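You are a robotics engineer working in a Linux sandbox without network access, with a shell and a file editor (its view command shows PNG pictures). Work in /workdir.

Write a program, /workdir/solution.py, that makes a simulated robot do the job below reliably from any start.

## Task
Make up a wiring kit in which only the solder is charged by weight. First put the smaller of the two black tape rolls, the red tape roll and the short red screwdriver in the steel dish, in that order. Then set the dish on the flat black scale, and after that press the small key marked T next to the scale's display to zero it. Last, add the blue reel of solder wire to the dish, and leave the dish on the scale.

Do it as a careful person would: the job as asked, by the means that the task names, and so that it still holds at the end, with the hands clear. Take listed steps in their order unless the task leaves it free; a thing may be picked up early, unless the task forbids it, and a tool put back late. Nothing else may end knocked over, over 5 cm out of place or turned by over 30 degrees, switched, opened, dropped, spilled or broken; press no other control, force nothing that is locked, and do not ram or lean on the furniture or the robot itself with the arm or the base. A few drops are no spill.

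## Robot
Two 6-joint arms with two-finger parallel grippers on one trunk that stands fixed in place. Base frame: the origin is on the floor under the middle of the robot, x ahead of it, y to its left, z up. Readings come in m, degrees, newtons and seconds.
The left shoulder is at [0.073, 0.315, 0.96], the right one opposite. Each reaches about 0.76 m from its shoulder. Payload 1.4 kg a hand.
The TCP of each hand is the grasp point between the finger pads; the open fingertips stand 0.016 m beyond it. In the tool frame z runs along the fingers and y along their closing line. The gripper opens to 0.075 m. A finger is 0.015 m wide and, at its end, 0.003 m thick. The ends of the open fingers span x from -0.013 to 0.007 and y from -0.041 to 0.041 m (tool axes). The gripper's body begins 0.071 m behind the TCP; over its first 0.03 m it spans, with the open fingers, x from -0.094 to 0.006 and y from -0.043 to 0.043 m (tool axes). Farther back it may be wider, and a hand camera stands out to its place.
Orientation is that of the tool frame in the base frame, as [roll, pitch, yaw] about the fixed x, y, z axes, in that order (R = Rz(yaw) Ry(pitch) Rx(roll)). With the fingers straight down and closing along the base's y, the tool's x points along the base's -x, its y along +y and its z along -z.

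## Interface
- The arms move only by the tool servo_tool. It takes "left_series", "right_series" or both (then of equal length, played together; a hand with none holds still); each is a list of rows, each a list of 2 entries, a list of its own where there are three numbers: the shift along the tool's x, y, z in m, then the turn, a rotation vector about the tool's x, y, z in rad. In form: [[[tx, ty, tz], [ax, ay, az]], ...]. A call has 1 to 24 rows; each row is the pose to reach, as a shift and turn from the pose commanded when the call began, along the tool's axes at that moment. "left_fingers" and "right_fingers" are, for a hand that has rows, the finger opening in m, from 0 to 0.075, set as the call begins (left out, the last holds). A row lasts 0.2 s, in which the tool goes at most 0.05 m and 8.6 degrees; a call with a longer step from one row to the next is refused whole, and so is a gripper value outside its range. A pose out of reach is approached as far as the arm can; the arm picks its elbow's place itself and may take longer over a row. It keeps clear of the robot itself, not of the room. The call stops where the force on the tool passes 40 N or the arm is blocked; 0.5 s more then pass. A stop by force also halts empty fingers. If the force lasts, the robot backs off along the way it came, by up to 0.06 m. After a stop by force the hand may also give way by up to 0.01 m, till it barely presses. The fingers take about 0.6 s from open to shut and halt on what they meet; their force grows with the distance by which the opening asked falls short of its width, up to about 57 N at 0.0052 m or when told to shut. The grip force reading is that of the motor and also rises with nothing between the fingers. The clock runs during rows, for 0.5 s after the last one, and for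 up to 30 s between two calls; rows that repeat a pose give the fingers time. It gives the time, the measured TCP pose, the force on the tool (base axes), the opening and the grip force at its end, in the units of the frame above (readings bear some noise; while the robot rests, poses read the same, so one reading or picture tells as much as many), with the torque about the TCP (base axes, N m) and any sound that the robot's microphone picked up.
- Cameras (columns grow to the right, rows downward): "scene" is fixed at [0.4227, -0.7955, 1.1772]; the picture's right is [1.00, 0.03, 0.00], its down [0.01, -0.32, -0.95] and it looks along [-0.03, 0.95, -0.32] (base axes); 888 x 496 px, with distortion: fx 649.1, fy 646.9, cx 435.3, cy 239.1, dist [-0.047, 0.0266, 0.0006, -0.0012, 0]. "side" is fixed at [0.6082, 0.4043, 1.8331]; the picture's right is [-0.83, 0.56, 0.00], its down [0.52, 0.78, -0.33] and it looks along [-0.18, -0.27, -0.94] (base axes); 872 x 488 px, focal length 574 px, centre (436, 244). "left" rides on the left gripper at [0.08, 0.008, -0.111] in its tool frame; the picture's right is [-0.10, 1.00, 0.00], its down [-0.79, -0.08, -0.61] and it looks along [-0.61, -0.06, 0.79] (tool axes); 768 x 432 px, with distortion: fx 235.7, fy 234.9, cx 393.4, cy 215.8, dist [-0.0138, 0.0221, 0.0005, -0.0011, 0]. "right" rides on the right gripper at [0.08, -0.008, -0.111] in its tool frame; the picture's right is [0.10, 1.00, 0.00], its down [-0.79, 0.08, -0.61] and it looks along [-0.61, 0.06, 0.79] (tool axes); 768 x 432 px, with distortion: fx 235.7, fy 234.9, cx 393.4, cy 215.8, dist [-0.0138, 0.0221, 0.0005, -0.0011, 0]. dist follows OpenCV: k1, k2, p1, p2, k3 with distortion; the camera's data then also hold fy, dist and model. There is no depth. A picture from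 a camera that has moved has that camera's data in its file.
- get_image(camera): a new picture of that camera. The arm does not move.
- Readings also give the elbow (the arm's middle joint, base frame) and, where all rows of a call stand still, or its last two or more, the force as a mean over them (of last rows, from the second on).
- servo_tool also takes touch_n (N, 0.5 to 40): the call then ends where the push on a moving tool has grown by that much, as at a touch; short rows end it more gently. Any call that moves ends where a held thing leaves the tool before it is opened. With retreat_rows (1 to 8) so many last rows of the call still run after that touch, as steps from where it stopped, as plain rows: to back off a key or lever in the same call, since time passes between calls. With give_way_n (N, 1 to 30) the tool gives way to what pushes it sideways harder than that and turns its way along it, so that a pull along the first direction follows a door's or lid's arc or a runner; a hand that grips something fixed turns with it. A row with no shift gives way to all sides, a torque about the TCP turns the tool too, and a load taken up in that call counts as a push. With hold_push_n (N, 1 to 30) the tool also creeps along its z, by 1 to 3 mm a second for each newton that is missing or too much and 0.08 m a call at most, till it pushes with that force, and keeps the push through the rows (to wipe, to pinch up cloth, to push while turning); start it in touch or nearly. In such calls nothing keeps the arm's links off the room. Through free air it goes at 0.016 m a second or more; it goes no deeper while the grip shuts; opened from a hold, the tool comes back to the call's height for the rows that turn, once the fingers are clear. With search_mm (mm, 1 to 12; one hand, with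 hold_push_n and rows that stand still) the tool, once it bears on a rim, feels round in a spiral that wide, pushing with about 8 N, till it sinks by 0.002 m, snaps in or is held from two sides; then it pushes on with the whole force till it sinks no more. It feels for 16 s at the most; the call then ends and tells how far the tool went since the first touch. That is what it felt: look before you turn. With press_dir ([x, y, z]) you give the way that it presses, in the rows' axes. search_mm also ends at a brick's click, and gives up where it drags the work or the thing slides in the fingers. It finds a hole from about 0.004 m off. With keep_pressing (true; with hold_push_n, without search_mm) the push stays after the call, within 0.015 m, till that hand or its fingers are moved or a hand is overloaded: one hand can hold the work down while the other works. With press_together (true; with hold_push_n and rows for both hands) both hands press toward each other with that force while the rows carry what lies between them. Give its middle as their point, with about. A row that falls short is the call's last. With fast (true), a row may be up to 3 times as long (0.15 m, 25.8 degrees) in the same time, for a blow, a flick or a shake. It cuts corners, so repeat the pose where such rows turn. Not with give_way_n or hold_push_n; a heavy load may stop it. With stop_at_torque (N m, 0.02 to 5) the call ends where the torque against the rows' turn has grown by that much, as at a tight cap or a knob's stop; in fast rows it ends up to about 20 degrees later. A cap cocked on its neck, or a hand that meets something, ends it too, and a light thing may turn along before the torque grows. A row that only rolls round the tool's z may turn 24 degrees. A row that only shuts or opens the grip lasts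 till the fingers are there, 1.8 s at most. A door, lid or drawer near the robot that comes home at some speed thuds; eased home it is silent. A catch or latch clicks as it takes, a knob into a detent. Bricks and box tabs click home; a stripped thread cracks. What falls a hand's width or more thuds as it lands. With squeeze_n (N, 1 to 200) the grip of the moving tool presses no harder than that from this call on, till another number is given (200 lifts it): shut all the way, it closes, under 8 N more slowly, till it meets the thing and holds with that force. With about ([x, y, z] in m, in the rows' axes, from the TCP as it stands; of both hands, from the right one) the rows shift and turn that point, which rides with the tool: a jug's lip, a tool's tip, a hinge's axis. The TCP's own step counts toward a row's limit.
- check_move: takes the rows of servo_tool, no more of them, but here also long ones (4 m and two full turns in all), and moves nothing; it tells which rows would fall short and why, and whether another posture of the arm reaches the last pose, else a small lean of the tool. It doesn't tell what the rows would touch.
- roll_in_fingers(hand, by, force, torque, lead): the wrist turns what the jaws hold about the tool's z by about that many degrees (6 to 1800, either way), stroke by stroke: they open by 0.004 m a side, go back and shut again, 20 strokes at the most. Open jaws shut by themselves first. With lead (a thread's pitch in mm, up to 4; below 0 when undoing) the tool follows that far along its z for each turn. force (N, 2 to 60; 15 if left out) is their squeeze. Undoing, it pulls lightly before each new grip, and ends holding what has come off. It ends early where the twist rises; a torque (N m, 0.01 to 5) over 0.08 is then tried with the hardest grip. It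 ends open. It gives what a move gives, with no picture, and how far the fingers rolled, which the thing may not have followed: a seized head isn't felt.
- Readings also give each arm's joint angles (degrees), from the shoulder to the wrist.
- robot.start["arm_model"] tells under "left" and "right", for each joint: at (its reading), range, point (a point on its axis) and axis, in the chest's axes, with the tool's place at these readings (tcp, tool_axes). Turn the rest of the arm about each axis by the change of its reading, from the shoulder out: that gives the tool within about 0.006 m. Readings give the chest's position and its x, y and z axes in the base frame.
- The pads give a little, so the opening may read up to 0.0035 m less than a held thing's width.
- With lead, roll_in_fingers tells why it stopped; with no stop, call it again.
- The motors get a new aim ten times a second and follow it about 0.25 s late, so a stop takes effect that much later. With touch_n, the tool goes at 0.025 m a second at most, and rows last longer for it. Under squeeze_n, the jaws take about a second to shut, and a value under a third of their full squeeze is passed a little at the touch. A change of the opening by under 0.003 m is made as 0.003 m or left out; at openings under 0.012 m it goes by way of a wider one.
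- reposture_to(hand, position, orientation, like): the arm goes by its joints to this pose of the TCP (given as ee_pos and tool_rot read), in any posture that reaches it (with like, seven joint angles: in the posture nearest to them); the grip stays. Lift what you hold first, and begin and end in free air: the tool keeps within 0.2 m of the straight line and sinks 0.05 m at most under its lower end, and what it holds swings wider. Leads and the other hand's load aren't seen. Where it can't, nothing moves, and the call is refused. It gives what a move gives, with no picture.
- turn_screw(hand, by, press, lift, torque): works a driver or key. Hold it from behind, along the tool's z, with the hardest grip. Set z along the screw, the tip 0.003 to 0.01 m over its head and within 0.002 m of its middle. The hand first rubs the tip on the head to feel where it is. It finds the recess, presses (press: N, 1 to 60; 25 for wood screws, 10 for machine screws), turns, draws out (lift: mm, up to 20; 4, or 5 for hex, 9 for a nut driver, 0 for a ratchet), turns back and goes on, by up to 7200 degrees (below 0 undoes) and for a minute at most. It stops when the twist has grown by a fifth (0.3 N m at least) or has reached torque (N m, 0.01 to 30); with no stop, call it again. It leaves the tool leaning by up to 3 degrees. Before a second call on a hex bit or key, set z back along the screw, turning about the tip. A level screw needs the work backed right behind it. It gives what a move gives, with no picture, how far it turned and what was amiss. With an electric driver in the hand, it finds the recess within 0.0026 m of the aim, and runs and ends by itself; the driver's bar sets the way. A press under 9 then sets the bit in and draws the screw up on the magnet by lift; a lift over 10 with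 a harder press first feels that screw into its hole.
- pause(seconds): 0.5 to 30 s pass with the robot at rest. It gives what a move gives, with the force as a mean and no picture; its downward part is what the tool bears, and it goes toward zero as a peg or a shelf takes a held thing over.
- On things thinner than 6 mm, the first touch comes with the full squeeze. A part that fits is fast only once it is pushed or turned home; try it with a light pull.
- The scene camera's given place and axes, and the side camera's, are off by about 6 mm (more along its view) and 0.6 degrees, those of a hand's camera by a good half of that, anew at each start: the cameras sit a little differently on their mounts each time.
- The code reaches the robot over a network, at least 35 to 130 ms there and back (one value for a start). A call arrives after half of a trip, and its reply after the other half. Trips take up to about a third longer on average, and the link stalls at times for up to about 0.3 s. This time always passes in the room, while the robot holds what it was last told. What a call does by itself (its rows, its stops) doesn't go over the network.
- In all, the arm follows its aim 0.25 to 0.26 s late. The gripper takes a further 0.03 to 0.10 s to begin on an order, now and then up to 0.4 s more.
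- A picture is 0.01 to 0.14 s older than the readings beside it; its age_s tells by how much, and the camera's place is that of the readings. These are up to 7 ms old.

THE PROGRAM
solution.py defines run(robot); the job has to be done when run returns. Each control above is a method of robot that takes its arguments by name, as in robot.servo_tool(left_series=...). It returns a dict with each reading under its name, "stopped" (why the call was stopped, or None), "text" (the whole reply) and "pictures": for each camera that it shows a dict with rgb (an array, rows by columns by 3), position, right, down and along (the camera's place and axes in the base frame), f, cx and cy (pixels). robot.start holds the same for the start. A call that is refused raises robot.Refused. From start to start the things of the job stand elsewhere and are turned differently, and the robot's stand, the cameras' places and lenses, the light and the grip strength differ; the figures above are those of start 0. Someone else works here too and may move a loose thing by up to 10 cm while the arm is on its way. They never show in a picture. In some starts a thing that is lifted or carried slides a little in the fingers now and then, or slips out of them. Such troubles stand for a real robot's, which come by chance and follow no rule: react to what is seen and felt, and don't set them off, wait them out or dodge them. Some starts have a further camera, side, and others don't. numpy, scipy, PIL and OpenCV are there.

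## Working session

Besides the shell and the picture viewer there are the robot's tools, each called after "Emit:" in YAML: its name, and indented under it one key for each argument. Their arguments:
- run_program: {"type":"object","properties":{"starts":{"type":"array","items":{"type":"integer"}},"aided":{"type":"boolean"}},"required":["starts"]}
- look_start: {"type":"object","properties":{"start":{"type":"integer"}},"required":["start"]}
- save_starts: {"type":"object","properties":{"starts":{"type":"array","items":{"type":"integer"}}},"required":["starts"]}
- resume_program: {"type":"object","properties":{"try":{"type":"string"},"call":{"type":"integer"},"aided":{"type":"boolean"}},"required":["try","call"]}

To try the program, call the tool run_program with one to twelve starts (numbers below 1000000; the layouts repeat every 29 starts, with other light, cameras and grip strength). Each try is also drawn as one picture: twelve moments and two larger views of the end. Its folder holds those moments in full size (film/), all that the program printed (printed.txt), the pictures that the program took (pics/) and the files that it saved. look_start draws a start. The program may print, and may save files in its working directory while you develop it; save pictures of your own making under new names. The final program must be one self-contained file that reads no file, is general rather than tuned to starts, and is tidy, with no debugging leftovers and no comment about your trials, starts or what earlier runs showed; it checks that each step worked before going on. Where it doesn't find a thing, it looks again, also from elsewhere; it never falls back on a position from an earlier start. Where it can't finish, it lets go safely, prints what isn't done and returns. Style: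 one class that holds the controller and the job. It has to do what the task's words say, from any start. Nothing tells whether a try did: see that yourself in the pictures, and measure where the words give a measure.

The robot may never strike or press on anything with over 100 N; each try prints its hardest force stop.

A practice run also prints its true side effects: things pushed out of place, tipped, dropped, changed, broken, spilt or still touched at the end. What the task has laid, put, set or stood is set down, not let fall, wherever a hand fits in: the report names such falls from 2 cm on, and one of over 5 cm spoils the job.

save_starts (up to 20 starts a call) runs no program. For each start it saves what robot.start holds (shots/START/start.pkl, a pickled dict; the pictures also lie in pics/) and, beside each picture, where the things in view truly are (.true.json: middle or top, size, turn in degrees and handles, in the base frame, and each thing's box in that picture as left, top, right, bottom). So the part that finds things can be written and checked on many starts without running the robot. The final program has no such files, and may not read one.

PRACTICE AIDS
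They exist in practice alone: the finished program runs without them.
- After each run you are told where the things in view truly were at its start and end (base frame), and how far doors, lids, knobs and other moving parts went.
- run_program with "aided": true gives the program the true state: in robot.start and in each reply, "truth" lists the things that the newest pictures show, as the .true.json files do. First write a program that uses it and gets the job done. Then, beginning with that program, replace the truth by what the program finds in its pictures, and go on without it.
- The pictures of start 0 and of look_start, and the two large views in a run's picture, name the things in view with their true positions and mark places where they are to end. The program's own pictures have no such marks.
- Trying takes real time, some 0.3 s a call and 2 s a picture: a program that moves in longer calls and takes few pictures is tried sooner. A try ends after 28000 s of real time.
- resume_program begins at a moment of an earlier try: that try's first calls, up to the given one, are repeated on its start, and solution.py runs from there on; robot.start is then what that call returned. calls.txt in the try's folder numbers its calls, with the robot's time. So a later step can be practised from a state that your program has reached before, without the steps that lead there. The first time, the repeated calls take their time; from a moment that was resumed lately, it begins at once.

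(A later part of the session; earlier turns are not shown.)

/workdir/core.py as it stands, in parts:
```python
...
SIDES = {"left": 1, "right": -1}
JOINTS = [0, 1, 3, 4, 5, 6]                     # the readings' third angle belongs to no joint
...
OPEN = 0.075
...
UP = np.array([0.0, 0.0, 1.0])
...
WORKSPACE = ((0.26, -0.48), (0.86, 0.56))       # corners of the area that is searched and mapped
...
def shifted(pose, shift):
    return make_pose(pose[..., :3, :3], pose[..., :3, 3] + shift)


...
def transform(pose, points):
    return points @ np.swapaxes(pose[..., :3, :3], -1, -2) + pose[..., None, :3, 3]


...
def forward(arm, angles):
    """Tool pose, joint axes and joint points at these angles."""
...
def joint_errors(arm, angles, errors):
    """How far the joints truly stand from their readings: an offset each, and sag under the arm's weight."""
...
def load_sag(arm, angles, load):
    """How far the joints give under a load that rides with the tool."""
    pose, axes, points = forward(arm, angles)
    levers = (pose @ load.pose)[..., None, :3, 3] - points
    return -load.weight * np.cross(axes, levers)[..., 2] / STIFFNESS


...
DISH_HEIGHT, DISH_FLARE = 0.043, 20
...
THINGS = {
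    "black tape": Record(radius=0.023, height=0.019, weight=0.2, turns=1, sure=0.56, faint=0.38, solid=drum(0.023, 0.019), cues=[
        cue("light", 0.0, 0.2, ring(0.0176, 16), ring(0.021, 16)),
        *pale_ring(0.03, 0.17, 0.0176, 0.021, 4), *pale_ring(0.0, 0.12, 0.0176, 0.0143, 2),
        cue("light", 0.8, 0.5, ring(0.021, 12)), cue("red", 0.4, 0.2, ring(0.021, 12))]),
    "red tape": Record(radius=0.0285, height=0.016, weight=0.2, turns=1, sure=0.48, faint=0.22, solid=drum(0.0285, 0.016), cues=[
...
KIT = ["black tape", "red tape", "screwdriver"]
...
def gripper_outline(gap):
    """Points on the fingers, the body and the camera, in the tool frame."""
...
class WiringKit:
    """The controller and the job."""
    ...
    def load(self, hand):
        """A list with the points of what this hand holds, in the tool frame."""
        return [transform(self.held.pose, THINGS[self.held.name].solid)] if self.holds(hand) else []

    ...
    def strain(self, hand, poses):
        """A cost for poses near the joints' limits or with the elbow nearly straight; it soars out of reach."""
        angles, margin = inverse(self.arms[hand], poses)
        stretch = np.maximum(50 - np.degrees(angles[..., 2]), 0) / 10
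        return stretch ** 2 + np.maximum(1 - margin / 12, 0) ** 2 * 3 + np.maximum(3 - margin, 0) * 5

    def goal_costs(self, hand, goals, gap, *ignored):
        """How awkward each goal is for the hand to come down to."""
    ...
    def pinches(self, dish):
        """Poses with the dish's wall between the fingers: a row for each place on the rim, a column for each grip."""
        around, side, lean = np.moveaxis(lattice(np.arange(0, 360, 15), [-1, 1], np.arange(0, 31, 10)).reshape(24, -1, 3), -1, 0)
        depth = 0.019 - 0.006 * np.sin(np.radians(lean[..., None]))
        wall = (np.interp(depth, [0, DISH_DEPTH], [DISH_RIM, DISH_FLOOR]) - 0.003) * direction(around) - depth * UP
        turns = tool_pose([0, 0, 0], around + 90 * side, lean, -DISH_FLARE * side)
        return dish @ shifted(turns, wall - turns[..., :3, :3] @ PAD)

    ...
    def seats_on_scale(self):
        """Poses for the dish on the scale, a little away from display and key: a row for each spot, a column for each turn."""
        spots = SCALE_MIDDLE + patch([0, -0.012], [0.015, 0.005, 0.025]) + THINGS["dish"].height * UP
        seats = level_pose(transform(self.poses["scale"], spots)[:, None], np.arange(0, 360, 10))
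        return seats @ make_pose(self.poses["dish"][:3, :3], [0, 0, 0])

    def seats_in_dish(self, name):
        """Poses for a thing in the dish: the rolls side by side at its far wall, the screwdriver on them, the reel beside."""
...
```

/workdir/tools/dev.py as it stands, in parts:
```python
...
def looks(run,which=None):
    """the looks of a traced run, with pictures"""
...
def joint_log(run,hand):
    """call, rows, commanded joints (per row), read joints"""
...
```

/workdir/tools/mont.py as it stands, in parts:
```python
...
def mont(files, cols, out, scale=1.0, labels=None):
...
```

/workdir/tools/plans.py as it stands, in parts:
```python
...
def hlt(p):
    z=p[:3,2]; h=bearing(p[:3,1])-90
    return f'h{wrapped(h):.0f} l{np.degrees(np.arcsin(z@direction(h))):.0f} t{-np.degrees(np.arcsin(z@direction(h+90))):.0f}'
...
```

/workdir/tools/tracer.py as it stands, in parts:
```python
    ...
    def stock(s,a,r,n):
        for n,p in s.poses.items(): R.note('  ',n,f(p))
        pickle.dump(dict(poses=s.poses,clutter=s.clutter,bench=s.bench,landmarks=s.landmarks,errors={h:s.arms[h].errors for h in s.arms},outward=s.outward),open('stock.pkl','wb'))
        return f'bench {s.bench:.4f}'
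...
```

```bash
cd /workdir && cat > /tmp/pc.py <<'EOF'
import sys; sys.path[:0]=['/workdir/tools']
from dev import *
from plans import hlt
for d in sorted(glob.glob('/workdir/runs/0*')):
    f=d+'/stock2.pkl' if os.path.exists(d+'/stock2.pkl') else d+'/stock.pkl'
    if not os.path.exists(f) or d.split('/')[-1][:3]<'015': continue
    S=pickle.load(open(f,'rb'))
    L=pickle.load(open(d+'/log.pkl','rb'))
    k=WiringKit(Record(start=L[0][2])); k.poses,k.clutter,k.bench,k.outward=S['poses'],S['clutter'],S['bench'],S['outward']
    for n in KIT: k.poses[n]=k.seats_in_dish(n).reshape(-1,4,4)[0]
    seat=k.seats_on_scale()[0,0]
    here, there = k.pinches(k.poses["dish"]), k.pinches(seat)
    out=f'{d.split("/")[-1]:12} dish {k.poses["dish"][:2,3].round(2).tolist()} seat {seat[:2,3].round(2).tolist()}'
    for hand in SIDES:
        take, leave = (k.goal_costs(hand, poses.reshape(-1, 4, 4), .03, "dish").reshape(poses.shape[:2]) + k.strain(hand, shifted(poses, 0.08 * UP)) / 3 for poses in (here, there))
        c=take+leave.min(0); i=np.unravel_index(c.argmin(),c.shape)
        out+=f' | {hand} {take[i]:.1f}+{leave.min(0)[i[1]]:.1f} {hlt(here[i])}'
    print(out)
EOF
python3 /tmp/pc.py
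```

```text
015_start0   dish [0.41, 0.33] seat [0.44, -0.17] | left 0.0+0.0 h89 l32 t16 | right 884.6+0.0 h119 l32 t17
015_start3   dish [0.37, 0.23] seat [0.4, -0.31] | left 0.0+213.0 h75 l31 t17 | right 0.0+0.0 h90 l31 t17
015_start34  dish [0.35, 0.28] seat [0.42, -0.2] | left 0.0+0.0 h-91 l28 t-17 | right 0.0+0.0 h104 l32 t17
015_start35  dish [0.43, 0.32] seat [0.52, -0.22] | left 0.0+297.6 h89 l33 t17 | right 647.4+0.0 h119 l33 t18
015_start41  dish [0.43, 0.27] seat [0.47, -0.2] | left 0.0+0.0 h74 l32 t17 | right 0.3+0.0 h104 l32 t17
015_start46  dish [0.41, 0.28] seat [0.46, -0.24] | left 0.0+0.2 h75 l30 t18 | right 0.3+0.1 h0 l30 t-17
015_start47  dish [0.42, 0.23] seat [0.47, -0.32] | left 0.0+3204.1 h74 l32 t17 | right 0.0+0.0 h89 l32 t17
015_start52  dish [0.41, 0.27] seat [0.49, -0.23] | left 0.3+61.9 h74 l33 t16 | right 0.1+0.0 h104 l33 t17Traceback (most recent call last):
  File "/tmp/pc.py", line 8, in <module>
    L=pickle.load(open(d+'/log.pkl','rb'))
                  ~~~~^^^^^^^^^^^^^^^^^^^
FileNotFoundError: [Errno 2] No such file or directory: '/workdir/runs/018_start47/log.pkl'
```

```bash
cd /workdir && python3 - <<'EOF'
import json,glob,numpy as np
for s in range(29):
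    T={}
    for f in glob.glob(f'shots/{s}/pics/*.true.json'):
        j=json.load(open(f))
        for t in (j if isinstance(j,list) else j.get('things',j.get('truth',[]))):
            T[t['name']]=t
    g=lambda n: (np.round(T[n]['centre'][:2],2).tolist(),T[n].get('yaw')) if n in T else None
    print(s,g('steel parts dish'),g('kitchen scale'),g('solder reel'))
EOF
```

```text
0 ([0.42, 0.33], -92.0) ([0.46, -0.17], 115.0) ([0.46, 0.01], -106.0)
1 ([0.42, 0.33], -92.0) ([0.48, -0.19], 97.0) ([0.43, 0.01], 18.0)
2 ([0.37, 0.28], -92.0) ([0.45, -0.2], 170.0) ([0.47, -0.03], -169.0)
3 ([0.37, 0.23], -92.0) ([0.41, -0.3], 126.0) ([0.36, -0.08], 74.0)
4 ([0.42, 0.28], -92.0) ([0.51, -0.19], 79.0) ([0.45, -0.01], -168.0)
5 ([0.37, 0.28], -92.0) ([0.44, -0.23], 12.0) ([0.47, -0.04], -167.0)
6 ([0.42, 0.33], -92.0) ([0.51, -0.2], -99.0) ([0.39, 0.03], 91.0)
7 ([0.42, 0.28], -92.0) ([0.47, -0.25], 71.0) ([0.53, -0.04], 78.0)
8 ([0.37, 0.28], -92.0) ([0.41, -0.24], -94.0) ([0.45, -0.04], -136.0)
9 ([0.42, 0.23], -92.0) ([0.48, -0.24], 70.0) ([0.47, -0.06], -74.0)
10 ([0.42, 0.33], -92.0) ([0.48, -0.17], -102.0) ([0.51, 0.0], -171.0)
11 ([0.42, 0.28], -92.0) ([0.52, -0.2], 6.0) ([0.43, -0.01], -78.0)
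12 ([0.42, 0.28], -92.0) ([0.46, -0.2], -56.0) ([0.5, -0.01], -102.0)
13 ([0.42, 0.28], -92.0) ([0.46, -0.23], 24.0) ([0.43, -0.02], 7.0)
14 ([0.42, 0.28], -92.0) ([0.5, -0.19], 113.0) ([0.52, -0.02], -86.0)
15 ([0.37, 0.33], -92.0) ([0.45, -0.16], 76.0) ([0.42, 0.01], 62.0)
16 ([0.42, 0.33], -92.0) ([0.5, -0.19], 109.0) ([0.47, 0.03], -19.0)
17 ([0.42, 0.28], -92.0) ([0.47, -0.24], -68.0) ([0.4, -0.02], -120.0)
18 ([0.42, 0.23], -92.0) ([0.46, -0.31], -167.0) ([0.52, -0.1], 126.0)
19 ([0.42, 0.33], -92.0) ([0.5, -0.17], -13.0) ([0.42, 0.03], 155.0)
20 ([0.42, 0.28], -92.0) ([0.48, -0.2], -100.0) ([0.46, -0.04], -179.0)
21 ([0.42, 0.28], -92.0) ([0.52, -0.23], 101.0) ([0.46, -0.06], -78.0)
22 ([0.42, 0.28], -92.0) ([0.48, -0.24], 87.0) ([0.48, -0.06], 102.0)
23 ([0.42, 0.28], -92.0) ([0.49, -0.24], -24.0) ([0.4, -0.04], 9.0)
24 ([0.42, 0.28], -92.0) ([0.47, -0.22], 146.0) ([0.41, -0.03], 5.0)
25 ([0.42, 0.33], -92.0) ([0.49, -0.16], -16.0) ([0.49, 0.02], -56.0)
26 ([0.42, 0.28], -92.0) ([0.52, -0.2], -10.0) ([0.51, -0.02], -56.0)
27 ([0.37, 0.33], -92.0) ([0.42, -0.16], -65.0) ([0.43, 0.03], -92.0)
28 ([0.37, 0.33], -92.0) ([0.42, -0.2], 108.0) ([0.36, -0.0], 152.0)
```

```bash
cd /workdir && cat tools/lows.sh tools/lk.py tools/mv.py tools/hmap.py tools/lg.sh; python3 tools/mv.py 022_start80 3 'rest,soldering,stand' | head -20; bash tools/lg.sh 022_start80 150 165
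```

```text
for d in $(ls -d /workdir/runs/$1*); do echo -n "$(basename $d): "; grep -E "  lower |>pick|>set_down|>zero|confirm.*False" $d/log.txt | sed -E 's/^\[[0-9]+ [0-9]+s\] +//' | awk '/^>pick/{printf " | %s",substr($2,1,3); next} /^>set_down/{printf " >"; next} /^>zero/{printf " | key"; next} /^confirm/{printf " !%s",substr($2,1,3); next} {printf " %.0f",$NF*1000}'; echo; done
import sys; sys.path[:0]=['/workdir/tools']
from dev import *
# lk.py run cols scale i j k ...
W=looks(sys.argv[1],[int(a) for a in sys.argv[4:]]); mont([drawn(v) for v in W],int(sys.argv[2]),'/workdir/view/a.png',float(sys.argv[3]),[f'#{v.n} call {v.call}' for v in W])
import sys,pickle,numpy as np
# mv.py run [min mm] [name filter]: calls at which things moved
L=pickle.load(open(f'/workdir/runs/{sys.argv[1]}/log.pkl','rb')); last={}; th=float(sys.argv[2]) if len(sys.argv)>2 else 4
for i,(n,k,r) in enumerate(L):
    for t in r.get('truth') or []:
        nm=t['name']
        if nm=='insulating tape': nm='black' if max(t['size'][:2])<0.05 else 'red'
        if 'string' in nm or 'pliers handle' in nm or 'button' in nm: continue
        if len(sys.argv)>3:
            if not any(w in nm for w in sys.argv[3].split(',')): continue
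        elif nm in('black','red','short screwdriver','solder reel','steel parts dish'): continue
        c=np.array(t['centre'])*1e3
        if nm in last and np.linalg.norm(c-last[nm][1])>th: print(f'{last[nm][2]}->{i}',nm,(c-last[nm][1]).round(),c.round(),'tilt',t.get('tilt')); last[nm]=[i,c,i]
        last.setdefault(nm,[i,c,i])[2]=i
import sys; sys.path[:0]=['/workdir/tools']
from dev import *
ims=[]
for run in sys.argv[1:]:
    S=pickle.load(open(f'/workdir/runs/{run}/stock2.pkl','rb')); C=S['clutter']; H=np.zeros((150,260))
    ij=np.int32(np.round((C[:,:2]-WORKSPACE[0])/.004)); np.maximum.at(H,(ij[:,0].clip(0,149),ij[:,1].clip(0,259)),C[:,2]-S['bench'])
    im=cv2.applyColorMap(np.uint8(H/.16*255),cv2.COLORMAP_TURBO); im[H==0]=40
    im=cv2.resize(im,None,fx=1.65,fy=1.65,interpolation=cv2.INTER_NEAREST)
    for n,p in S['poses'].items():
        for q in transform(p,THINGS[n].solid)[::5]: cv2.circle(im,np.int32((q[1::-1]-WORKSPACE[0][::-1])/(.004/1.65)),0,(255,255,255))
    ims.append(np.ascontiguousarray(im[::-1,::-1]))
mont(ims,3,'/workdir/view/a.png',1,sys.argv[1:])
#!/bin/bash
# lg.sh run from to [grep -v pattern]
sed 's/^\[\([0-9]*\) [0-9]*s\]/\1/' /workdir/runs/$1/log.txt | awk -v a=${2:-0} -v b=${3:-9999} '$1>=a && $1<=b' | grep -v "${4:-XXXX}" | sed 's/ \+/ /g; s/0\.\([0-9]\{3\}\)[0-9]/.\1/g' | cut -c1-170
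93->94 soldering iron [ 3.  1. -1.] [562. 146. 836.] tilt 8
156->157 soldering iron [-64.  55. -31.] [498. 201. 805.] tilt 81
156->157 handle rest [-50.  60. -25.] [389. 140. 783.] tilt 91
189->190 soldering iron [ -1. -34. -18.] [497. 167. 787.] tilt 81
150 travel left (.441,.292,.897 h-34 lean0 tilt0) -> n=1 off=[-1.5 0.2 0.4]
151 look left -> #10 s18 q3=79 res=[-0. 0.4 0.2 -0.1 -0. 0.1]
151 search dish [.422,.273,.801 y0 t0,0] 0.76 views 1
152 travel left (.482,.253,.897 h-94 lean0 tilt0) -> n=1 off=[-1.3 -0.1 2.5]
153 look left -> #11 s20 q3=74 res=[ 0.3 -0.7 -0.5 -0.1 0. 0.1]
153 search dish [.422,.272,.801 y0 t0,0] 0.77 views 2
153 find left dish -> <2> [.422,.272,.801 y-0 t0,-2]
153 refine black tape [.455,.259,.792 y-120 t0,0] 0.79 shift [ 0.2 -0.5 0. ]
153 refine red tape [.425,.299,.790 y-20 t-0,0] 0.45 shift [ 1.8 -1.5 0. ]
153 refine screwdriver [.421,.301,.803 y-46 t-0,-0] 0.72 shift [-1. -1.9 0. ]
153 >move_dish 
153 >pick dish 
153 >approach dish 
153 plan_pinch -> right (.358,.249,.791 h104 lean32 tilt17) .030 
155 travel left (.240,.470,1.0000 h30 lean0 tilt0) -> n=2 off=[ 1.4 0.9 -1.2]
157 travel right (.342,.245,.836 h104 lean32 tilt17) -> n=2 off=[ 1.5 -0.8 4.6]
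158 fingers right .030 -> gap .030 0.0
159 settle right (.342,.245,.836 h104 lean32 tilt17) .003 -> [-1. -1.2 -1.8] n=1 lag=[-1.6 -0.5 -5.5] F=[-3.3, -8.0, -0.2]
160 look right -> #12 s0 q3=56 res=[ 0. 0. 0. 0. -0. -0.]
160 refine dish [.423,.278,.801 y-0 t0,-2] 0.53 shift [0.9 6.1 0. ]
160 confirm dish -> False 
160 >find right dish
161 travel right (.402,.212,.897 h118 lean30 tilt21) -> n=1 off=[ -3.3 -0.1 -12.7]
162 look right -> #13 s1 q3=48 res=[-0.1 -0.7 -1.2 -0.1 0. 0. ]
162 search dish [.422,.278,.801 y0 t0,0] 0.55 views 1
163 travel right (.322,.212,.897 h88 lean30 tilt21) -> n=1 off=[ 0.6 -1.8 -7.5]
164 look right -> #14 s0 q3=65 res=[0. 0. 0. 0. 0. 0.]
164 search dish [.445,.113,.801 y0 t0,0] 0.55 views 2
```

View /workdir/start0/pics/000_scene.png

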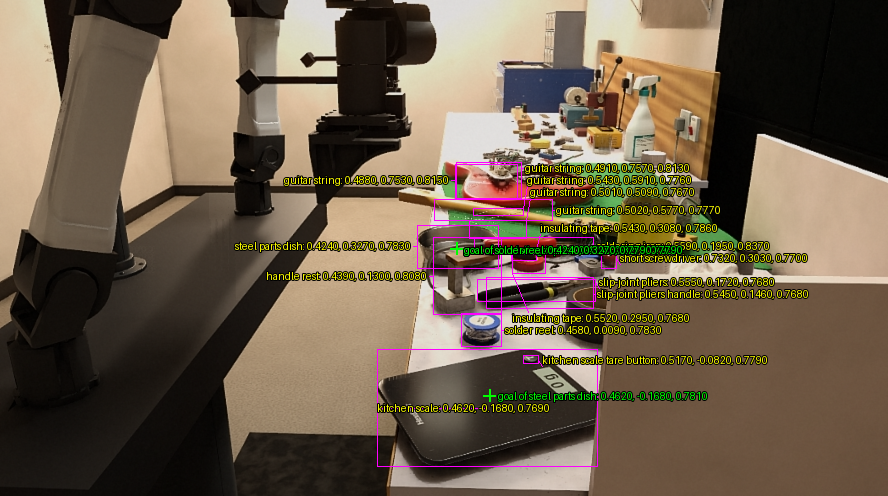

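View /workdir/start0/pics/000_side.png

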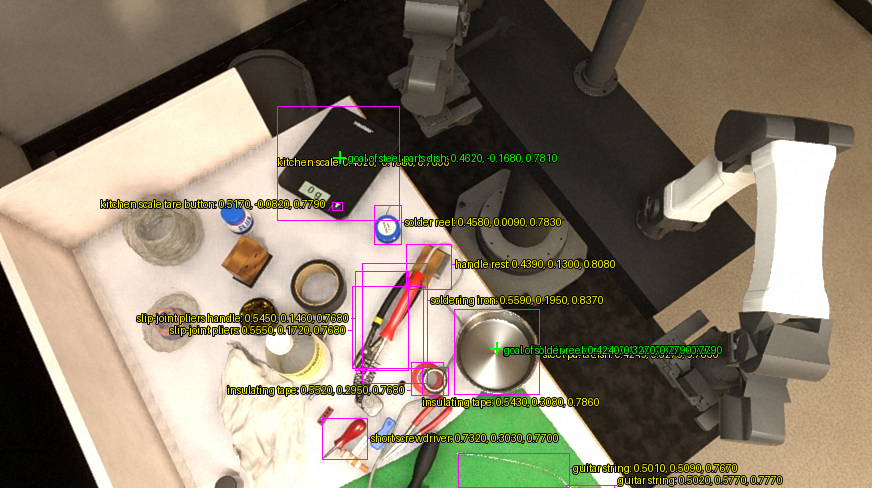

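```bash
cd /workdir && cat > /tmp/p80.py <<'EOF'
import sys; sys.path[:0]=['/workdir/tools']
from dev import *
from plans import hlt
run='022_start80'
out,arm=joint_log(run,'right')
S=pickle.load(open(f'runs/{run}/stock.pkl','rb')); tree=KDTree(S['clutter'])
O=gripper_outline(OPEN)
for o in out:
    if o.call in(156,157):
        P=forward(arm,np.radians(o.c))[0]
        for p in P[::2]:
            pts=transform(p,O); d=tree.query(pts)[0]
            print(o.call,p[:3,3].round(3).tolist(),hlt(p),'low %.3f'%pts[:,2].min(),'clear %.0f'%(d.min()*1e3),O[d.argmin()].round(3).tolist())
C=S['clutter']; T=C[(C[:,2]>0.82)&(C[:,0]<0.5)&(np.abs(C[:,1]-0.08)<0.15)]; print(T.min(0).round(3).tolist(),T.max(0).round(3).tolist())
EOF
python3 /tmp/p80.py; ls runs/022_start80/pics | head -30 | tr '\n' ' '
```

```text
156 [0.228, -0.458, 0.999] h-30 l-0 t-0 low 0.983 clear 259 [-0.004, 0.04, 0.016]
156 [0.202, -0.433, 0.999] h-30 l-0 t-0 low 0.983 clear 263 [-0.004, 0.04, 0.016]
156 [0.203, -0.421, 0.996] h-27 l1 t-0 low 0.980 clear 258 [-0.004, 0.04, 0.016]
156 [0.228, -0.42, 0.991] h-21 l3 t0 low 0.974 clear 243 [-0.004, 0.04, 0.016]
156 [0.255, -0.414, 0.985] h-14 l5 t0 low 0.968 clear 226 [-0.004, 0.04, 0.016]
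156 [0.285, -0.405, 0.978] h-7 l7 t1 low 0.961 clear 209 [-0.004, 0.04, 0.016]
156 [0.316, -0.388, 0.971] h1 l9 t1 low 0.953 clear 193 [-0.004, 0.04, 0.016]
156 [0.347, -0.365, 0.962] h9 l11 t2 low 0.944 clear 180 [0.006, 0.04, 0.016]
156 [0.378, -0.335, 0.953] h17 l13 t3 low 0.934 clear 172 [0.006, 0.04, 0.016]
156 [0.406, -0.296, 0.944] h26 l16 t4 low 0.924 clear 155 [0.006, 0.04, 0.016]
156 [0.428, -0.25, 0.933] h35 l18 t5 low 0.912 clear 138 [0.006, 0.04, 0.016]
156 [0.444, -0.198, 0.922] h44 l21 t6 low 0.901 clear 131 [0.006, 0.04, 0.016]
157 [0.449, -0.171, 0.917] h48 l22 t7 low 0.894 clear 129 [0.006, 0.04, 0.016]
157 [0.452, -0.114, 0.906] h57 l24 t8 low 0.882 clear 118 [0.006, 0.04, 0.016]
157 [0.446, -0.059, 0.895] h65 l26 t10 low 0.871 clear 104 [-0.004, 0.04, 0.016]
157 [0.435, -0.007, 0.885] h72 l28 t11 low 0.859 clear 62 [-0.004, 0.04, 0.016]
157 [0.417, 0.04, 0.875] h79 l29 t12 low 0.849 clear 37 [0.001, 0.04, 0.016]
157 [0.395, 0.082, 0.867] h85 l31 t14 low 0.840 clear 18 [0.006, -0.04, 0.016]
157 [0.371, 0.119, 0.859] h91 l32 t15 low 0.831 clear 45 [0.006, -0.042, 0.009]
157 [0.345, 0.151, 0.857] h96 l33 t16 low 0.828 clear 64 [0.006, 0.04, 0.016]
157 [0.318, 0.18, 0.856] h101 l34 t17 low 0.827 clear 77 [0.006, -0.04, 0.016]
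157 [0.313, 0.209, 0.853] h103 l35 t17 low 0.823 clear 74 [0.103, -0.025, -0.098]
157 [0.329, 0.241, 0.846] h103 l35 t17 low 0.816 clear 65 [0.103, -0.025, -0.098]
[0.40799999237060547, 0.06400000303983688, 0.8220000267028809] [0.4959999918937683, 0.13600000739097595, 0.871999979019165]
000_left.json 000_left.png 000_right.json 000_right.png 000_scene.json 000_scene.png 000_side.json 000_side.png 004_left.json 004_left.png 006_left.json 006_left.png 009_left.json 009_left.png 011_left.json 011_left.png 014_left.json 014_left.png 018_left.json 018_left.png 020_left.json 020_left.png 023_left.json 023_left.png 025_left.json 025_left.png 028_left.json 028_left.png 033_right.json 033_right.png 
```

```bash
cd /workdir && cat > /tmp/oor.py <<'EOF'
import sys; sys.path[:0]=['/workdir/tools']
from dev import *
import re
for d in sorted(glob.glob('runs/*/log.pkl')):
    L=pickle.load(open(d,'rb')); n=0
    Q=np.array([[r[h+'_joint angles'] for h in SIDES] for _,_,r in L if 'left_joint angles' in r])[...,JOINTS].reshape(-1,6)
    oo=[(i,kw,r) for i,(nm,kw,r) in enumerate(L) if 'out of reach' in (r.get('text') or '')]
    if d[5:8]>='014' or oo: print(d[5:-8],Q.min(0).round().tolist(),Q.max(0).round().tolist(),len(oo))
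    for i,kw,r in oo[:2]:
        h='left' if 'left_series' in kw else 'right'
        print('     ',i,h,np.array(r[h+'_joint angles'])[JOINTS].round().tolist(),[l for l in r['text'].splitlines() if 'out of reach' in l][0][:200])
EOF
python3 /tmp/oor.py
```

```text
Traceback (most recent call last):
  File "/tmp/oor.py", line 6, in <module>
    Q=np.array([[r[h+'_joint angles'] for h in SIDES] for _,_,r in L if 'left_joint angles' in r])[...,JOINTS].reshape(-1,6)
                                                          ^^^^^
ValueError: not enough values to unpack (expected 3, got 2)
```

```bash
cd /workdir && sed -i 's/^    L=pickle.load(open(d,.rb.)); n=0/    L=pickle.load(open(d,"rb"))\n    if not isinstance(L,list) or len(L[0])!=3: continue/' /tmp/oor.py && python3 /tmp/oor.py
```

```text
008_start1 [-48.0, 3.0, 18.0, 57.0, 89.0, -71.0] [46.0, 54.0, 98.0, 86.0, 101.0, 46.0] 1
      12 left [4.0, 54.0, 18.0, 86.0, 94.0, -14.0] left hand out of reach, approached as far as the arm can: row 14 (row 14: joint 4 at its end (1 is at the shoulder); short by 0.002 m and 3.0 degrees)
008_start12 [-43.0, 4.0, 16.0, 56.0, 89.0, -71.0] [43.0, 54.0, 97.0, 86.0, 101.0, 43.0] 1
      12 left [3.0, 54.0, 16.0, 86.0, 93.0, -9.0] left hand out of reach, approached as far as the arm can: row 15 (row 15: joint 4 at its end (1 is at the shoulder); short by 0.002 m and 3.0 degrees)
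008_start19 [-47.0, 4.0, 16.0, 57.0, 89.0, -71.0] [44.0, 55.0, 98.0, 82.0, 101.0, 44.0] 1
      12 left [3.0, 55.0, 16.0, 82.0, 93.0, -9.0] left hand out of reach, approached as far as the arm can: row 15 (row 15: joint 4 at its end (1 is at the shoulder); short by 0.002 m and 3.0 degrees)
008_start25 [-47.0, 3.0, 22.0, 57.0, 89.0, -71.0] [44.0, 54.0, 98.0, 86.0, 101.0, 44.0] 1
      12 left [4.0, 54.0, 22.0, 71.0, 93.0, -14.0] left hand out of reach, approached as far as the arm can: row 14 (row 14: joint 4 at its end (1 is at the shoulder); short by 0.002 m and 3.0 degrees)
008_start3 [-41.0, 4.0, 15.0, 57.0, 89.0, -71.0] [31.0, 56.0, 97.0, 87.0, 101.0, 31.0] 1
      12 left [3.0, 56.0, 15.0, 87.0, 93.0, -11.0] left hand out of reach, approached as far as the arm can: row 15 (row 15: joint 4 at its end (1 is at the shoulder); short by 0.003 m and 6.0 degrees)
008_start9 [-41.0, 4.0, 18.0, 57.0, 89.0, -71.0] [41.0, 54.0, 97.0, 86.0, 101.0, 41.0] 1
      12 left [3.0, 54.0, 18.0, 86.0, 92.0, -9.0] left hand out of reach, approached as far as the arm can: row 15 (row 15: joint 4 at its end (1 is at the shoulder); short by 0.002 m and 3.0 degrees)
014_start0 [-49.0, -1.0, 44.0, 3.0, 50.0, -106.0] [56.0, 70.0, 147.0, 82.0, 122.0, 110.0] 0
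014_start1 [-48.0, -9.0, 42.0, 3.0, 51.0, -92.0] [56.0, 71.0, 147.0, 82.0, 110.0, 105.0] 0
014_start19 [-47.0, -9.0, 38.0, 2.0, 58.0, -97.0] [50.0, 71.0, 147.0, 81.0, 127.0, 105.0] 0
014_start3 [-42.0, 3.0, 46.0, 12.0, 63.0, -82.0] [68.0, 65.0, 133.0, 80.0, 103.0, 67.0] 0
015_start0 [-49.0, -17.0, 40.0, 4.0, 52.0, -83.0] [54.0, 70.0, 147.0, 82.0, 125.0, 109.0] 0
015_start3 [-42.0, -24.0, 44.0, 16.0, 60.0, -108.0] [69.0, 65.0, 149.0, 80.0, 109.0, 79.0] 0
015_start34 [-42.0, -30.0, 44.0, 3.0, 58.0, -92.0] [61.0, 62.0, 161.0, 80.0, 109.0, 110.0] 0
015_start35 [-42.0, -16.0, 45.0, 10.0, 50.0, -92.0] [58.0, 69.0, 144.0, 83.0, 127.0, 112.0] 0
015_start41 [-42.0, -10.0, 35.0, 4.0, 50.0, -90.0] [61.0, 75.0, 147.0, 82.0, 124.0, 100.0] 0
015_start46 [-43.0, -15.0, 46.0, -21.0, 52.0, -84.0] [58.0, 68.0, 152.0, 85.0, 117.0, 97.0] 0
015_start47 [-43.0, -9.0, 38.0, 3.0, 48.0, -108.0] [64.0, 72.0, 132.0, 82.0, 112.0, 99.0] 0
015_start52 [-42.0, 1.0, 39.0, 12.0, 52.0, -105.0] [64.0, 71.0, 125.0, 81.0, 126.0, 87.0] 0
018_start62 [-46.0, -2.0, 41.0, 7.0, 43.0, -99.0] [55.0, 71.0, 145.0, 83.0, 108.0, 92.0] 0
018_start66 [-43.0, -17.0, 44.0, 9.0, 56.0, -100.0] [70.0, 64.0, 145.0, 80.0, 108.0, 93.0] 0
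018_start68 [-41.0, -6.0, 35.0, 11.0, 53.0, -86.0] [54.0, 74.0, 144.0, 85.0, 128.0, 107.0] 0
018_start69 [-43.0, -10.0, 42.0, -1.0, 52.0, -98.0] [53.0, 70.0, 150.0, 82.0, 124.0, 94.0] 0
018_start71 [-42.0, -12.0, 43.0, 0.0, 54.0, -93.0] [60.0, 70.0, 149.0, 87.0, 127.0, 109.0] 0
018_start72 [-43.0, -22.0, 38.0, -8.0, 49.0, -94.0] [54.0, 71.0, 154.0, 81.0, 124.0, 111.0] 0
018_start73 [-49.0, -28.0, 48.0, -3.0, 61.0, -96.0] [64.0, 64.0, 162.0, 87.0, 122.0, 96.0] 0
018_start77 [-46.0, -12.0, 42.0, 2.0, 52.0, -94.0] [55.0, 69.0, 150.0, 83.0, 128.0, 109.0] 0
018_start83 [-41.0, -8.0, 40.0, 0.0, 56.0, -104.0] [56.0, 70.0, 152.0, 81.0, 125.0, 111.0] 0
018_start84 [-42.0, -16.0, 25.0, -4.0, 47.0, -112.0] [53.0, 68.0, 148.0, 88.0, 120.0, 110.0] 0
019_start47 [-42.0, -10.0, 39.0, 17.0, 48.0, -107.0] [63.0, 71.0, 131.0, 82.0, 105.0, 99.0] 0
019_start60 [-45.0, -18.0, 45.0, 1.0, 58.0, -89.0] [59.0, 67.0, 159.0, 84.0, 126.0, 106.0] 0
019_start71 [-42.0, -10.0, 16.0, 1.0, 52.0, -99.0] [62.0, 72.0, 149.0, 87.0, 126.0, 99.0] 1
      211 left [62.0, 70.0, 16.0, 68.0, 96.0, -82.0] left hand out of reach, approached as far as the arm can: row 13 (row 13: the arm can't take that pose from this posture; short by 0.011 m and 0.0 degrees)
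019_start73 [-49.0, -18.0, 47.0, 1.0, 53.0, -96.0] [59.0, 64.0, 160.0, 87.0, 125.0, 108.0] 0
019_start74 [-48.0, -17.0, 36.0, 9.0, 51.0, -88.0] [62.0, 70.0, 133.0, 82.0, 125.0, 92.0] 0
019_start84 [-42.0, -16.0, 39.0, 4.0, 48.0, -97.0] [55.0, 68.0, 148.0, 88.0, 104.0, 87.0] 0
022_start71 [-42.0, -8.0, 44.0, 1.0, 51.0, -89.0] [60.0, 70.0, 148.0, 87.0, 126.0, 99.0] 0
022_start74 [-48.0, -11.0, 43.0, 2.0, 47.0, -90.0] [58.0, 66.0, 149.0, 81.0, 126.0, 112.0] 0
022_start78 [-43.0, -28.0, 45.0, 4.0, 52.0, -93.0] [60.0, 69.0, 148.0, 85.0, 132.0, 109.0] 0
022_start79 [-43.0, -2.0, 37.0, 12.0, 47.0, -97.0] [64.0, 72.0, 132.0, 87.0, 109.0, 67.0] 0
022_start80 [-43.0, -8.0, 14.0, 10.0, 50.0, -96.0] [69.0, 71.0, 137.0, 83.0, 107.0, 116.0] 2
      168 right [61.0, 61.0, 23.0, 74.0, 101.0, 94.0] right hand out of reach, approached as far as the arm can: row 3 (row 3: the arm can't take that pose from this posture; short by 0.007 m and 2.0 degrees)
      170 right [61.0, 70.0, 14.0, 83.0, 98.0, 48.0] right hand out of reach, approached as far as the arm can: row 15 (row 15: the arm can't take that pose from this posture; short by 0.001 m and 3.0 degrees)
022_start85 [-43.0, -19.0, 44.0, 0.0, 62.0, -86.0] [59.0, 65.0, 161.0, 85.0, 126.0, 108.0] 0
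022_start86 [-42.0, -28.0, 25.0, 3.0, 55.0, -82.0] [64.0, 68.0, 158.0, 84.0, 133.0, 116.0] 1
      176 left [28.0, -15.0, 129.0, 59.0, 129.0, 116.0] left hand out of reach, approached as far as the arm can: row 17 (row 17: joint 6 at its end (1 is at the shoulder); short by 0.015 m and 1.0 degrees)
```

```bash
cd /workdir && cat > /tmp/dp.py <<'EOF'
import sys; sys.path[:0]=['/workdir/tools']
from dev import *
import re
for d in sorted(glob.glob('runs/01[89]*/looks.pkl')+glob.glob('runs/022*/looks.pkl')):
    run=d.split('/')[1]; Ls=pickle.load(open(d,'rb'))
    v=[v for v in Ls if v['held'] and v['held'].name=='dish']
    if not v: continue
    v=v[0]; S=pickle.load(open(f'runs/{run}/stock.pkl','rb')); tree=KDTree(S['clutter'])
    out,arm=joint_log(run,v['hand'])
    prev=max(u['call'] for u in Ls if u['call']<v['call'])
    P=np.concatenate([forward(arm,np.radians(o.c)+joint_errors(arm,np.radians(o.c),v['errors'])+load_sag(arm,np.radians(o.c),v['held']))[0] for o in out if prev<o.call<v['call'] and len(o.c)>12])
    D=P@v['held'].pose; pts=transform(D,THINGS['dish'].solid[::3]); dist=tree.query(pts)[0].min(1)
    rest=np.array(v['truth']['handle rest']['centre']); i=np.abs(D[:,1,3]-rest[1]).argmin(); j=np.abs(D[:,1,3]-rest[1]+0.06).argmin()
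    far=np.abs(D[:,1,3]-rest[1])<0.13
    print(run,v['hand'],'at rest: dx %.0f bottom z %.3f | 6cm on: dx %.0f z %.3f | min clear %.0f'%((D[i,0,3]-rest[0])*1e3,D[i,2,3]-DISH_HEIGHT,(D[j,0,3]-rest[0])*1e3,D[j,2,3]-DISH_HEIGHT,dist[far].min()*1e3))
EOF
python3 /tmp/dp.py; python3 - <<'EOF'
import sys; sys.path[:0]=['/workdir/tools']
import cv2; from mont import mont
r='/workdir/runs/022_start80/pics/'
import glob
F=sorted(glob.glob(r+'*_left.png'))[1:11]+sorted(glob.glob(r+'*_right.png'))[1:10]
mont([cv2.imread(F[i]) for i in (6,7,9,17)],2,'/workdir/view/a.png',1,['6','7','9','17'])
EOF
```

```text
018_start62 left at rest: dx -10 bottom z 0.900 | 6cm on: dx -3 z 0.900 | min clear 33
018_start66 right at rest: dx -17 bottom z 0.911 | 6cm on: dx -14 z 0.911 | min clear 34
018_start68 left at rest: dx -8 bottom z 0.917 | 6cm on: dx -0 z 0.917 | min clear 33
018_start69 left at rest: dx -3 bottom z 0.907 | 6cm on: dx 13 z 0.907 | min clear 23
018_start71 left at rest: dx -35 bottom z 0.906 | 6cm on: dx -31 z 0.906 | min clear 23
018_start72 left at rest: dx -47 bottom z 0.884 | 6cm on: dx -31 z 0.884 | min clear 25
018_start73 left at rest: dx -25 bottom z 0.899 | 6cm on: dx -12 z 0.899 | min clear 31
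018_start77 left at rest: dx -15 bottom z 0.916 | 6cm on: dx 0 z 0.916 | min clear 45
018_start83 left at rest: dx -10 bottom z 0.909 | 6cm on: dx 2 z 0.909 | min clear 22
018_start84 left at rest: dx -15 bottom z 0.901 | 6cm on: dx 1 z 0.902 | min clear 36
019_start47 right at rest: dx -23 bottom z 0.924 | 6cm on: dx -20 z 0.924 | min clear 53
019_start60 left at rest: dx -12 bottom z 0.903 | 6cm on: dx -1 z 0.903 | min clear 30
019_start71 left at rest: dx -35 bottom z 0.906 | 6cm on: dx -30 z 0.906 | min clear 33
019_start73 left at rest: dx 4 bottom z 0.899 | 6cm on: dx 12 z 0.899 | min clear 36
019_start74 left at rest: dx -44 bottom z 0.896 | 6cm on: dx -32 z 0.895 | min clear 35
019_start84 left at rest: dx -8 bottom z 0.903 | 6cm on: dx 7 z 0.903 | min clear 36
022_start71 left at rest: dx -33 bottom z 0.889 | 6cm on: dx -29 z 0.889 | min clear 29
022_start74 left at rest: dx -26 bottom z 0.900 | 6cm on: dx -16 z 0.900 | min clear 32
022_start78 left at rest: dx -55 bottom z 0.901 | 6cm on: dx -42 z 0.901 | min clear 36
022_start79 right at rest: dx -18 bottom z 0.909 | 6cm on: dx -12 z 0.909 | min clear 43
022_start80 right at rest: dx 20 bottom z 0.899 | 6cm on: dx 22 z 0.899 | min clear 2
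022_start85 left at rest: dx 5 bottom z 0.908 | 6cm on: dx 16 z 0.908 | min clear 38
022_start86 left at rest: dx -13 bottom z 0.907 | 6cm on: dx -13 z 0.907 | min clear 28
```

View /workdir/view/a.png

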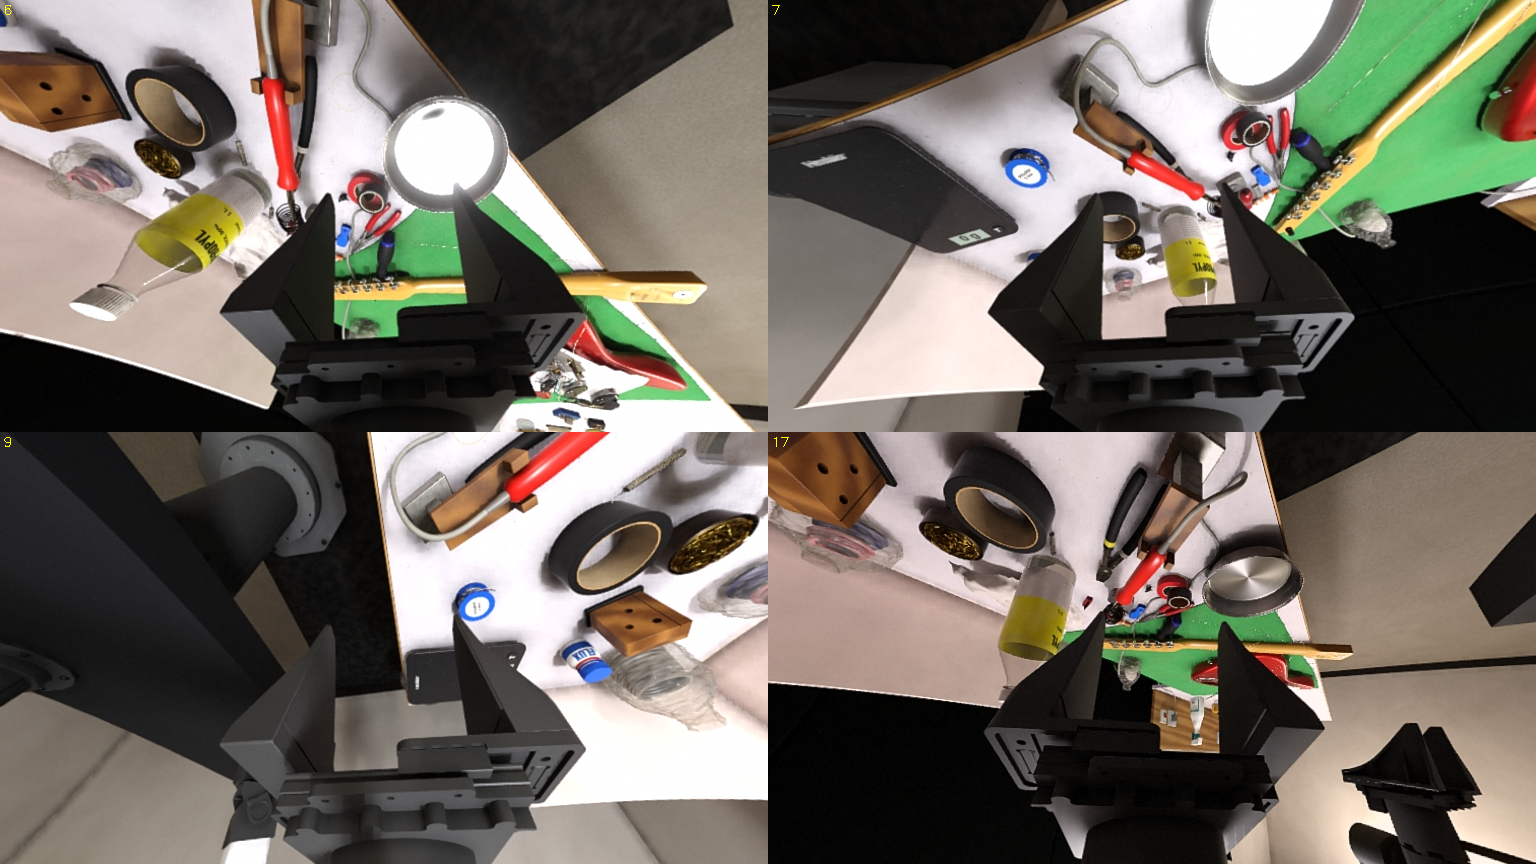

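```bash
cd /workdir && cat > /tmp/hm.py <<'EOF'
import sys; sys.path[:0]=['/workdir/tools']
from dev import *
ims=[]
for run in sys.argv[1:]:
    S=pickle.load(open(f'/workdir/runs/{run}/stock.pkl','rb')); C=S['clutter']; H=np.zeros((150,260))
    ij=np.int32(np.round((C[:,:2]-WORKSPACE[0])/.004)); np.maximum.at(H,(ij[:,0].clip(0,149),ij[:,1].clip(0,259)),C[:,2]-S['bench'])
    im=cv2.applyColorMap(np.uint8(H/.16*255),cv2.COLORMAP_TURBO); im[H==0]=40
    im=cv2.resize(im,None,fx=1.9,fy=1.9,interpolation=cv2.INTER_NEAREST)
    for n,p in S['poses'].items():
        for q in transform(p,THINGS[n].solid)[::5]: cv2.circle(im,np.int32((q[1::-1]-WORKSPACE[0][::-1])/(.004/1.9)),0,(255,255,255))
    ims.append(np.ascontiguousarray(im[::-1,::-1]))
    s=S['poses']['screwdriver'][:3,3]; b=s+[-0.018+0.008,-0.151-0.027,0]
    near=norm(C[:,:2]-b[:2],axis=1)<0.06; print(run,'bottle top %.3f'%(C[near,2].max()-S['bench']), 'tall elsewhere', (C[~near,2]>S['bench']+.13).sum())
mont(ims,3,'/workdir/view/a.png',1,sys.argv[1:])
EOF
python3 /tmp/hm.py 022_start71 022_start74 022_start78 022_start79 022_start80 022_start86
```

```text
022_start71 bottle top 0.154 tall elsewhere 1069
022_start74 bottle top 0.159 tall elsewhere 1105
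022_start78 bottle top 0.159 tall elsewhere 1516
022_start79 bottle top 0.154 tall elsewhere 910
022_start80 bottle top 0.154 tall elsewhere 1268
022_start86 bottle top 0.149 tall elsewhere 841
```

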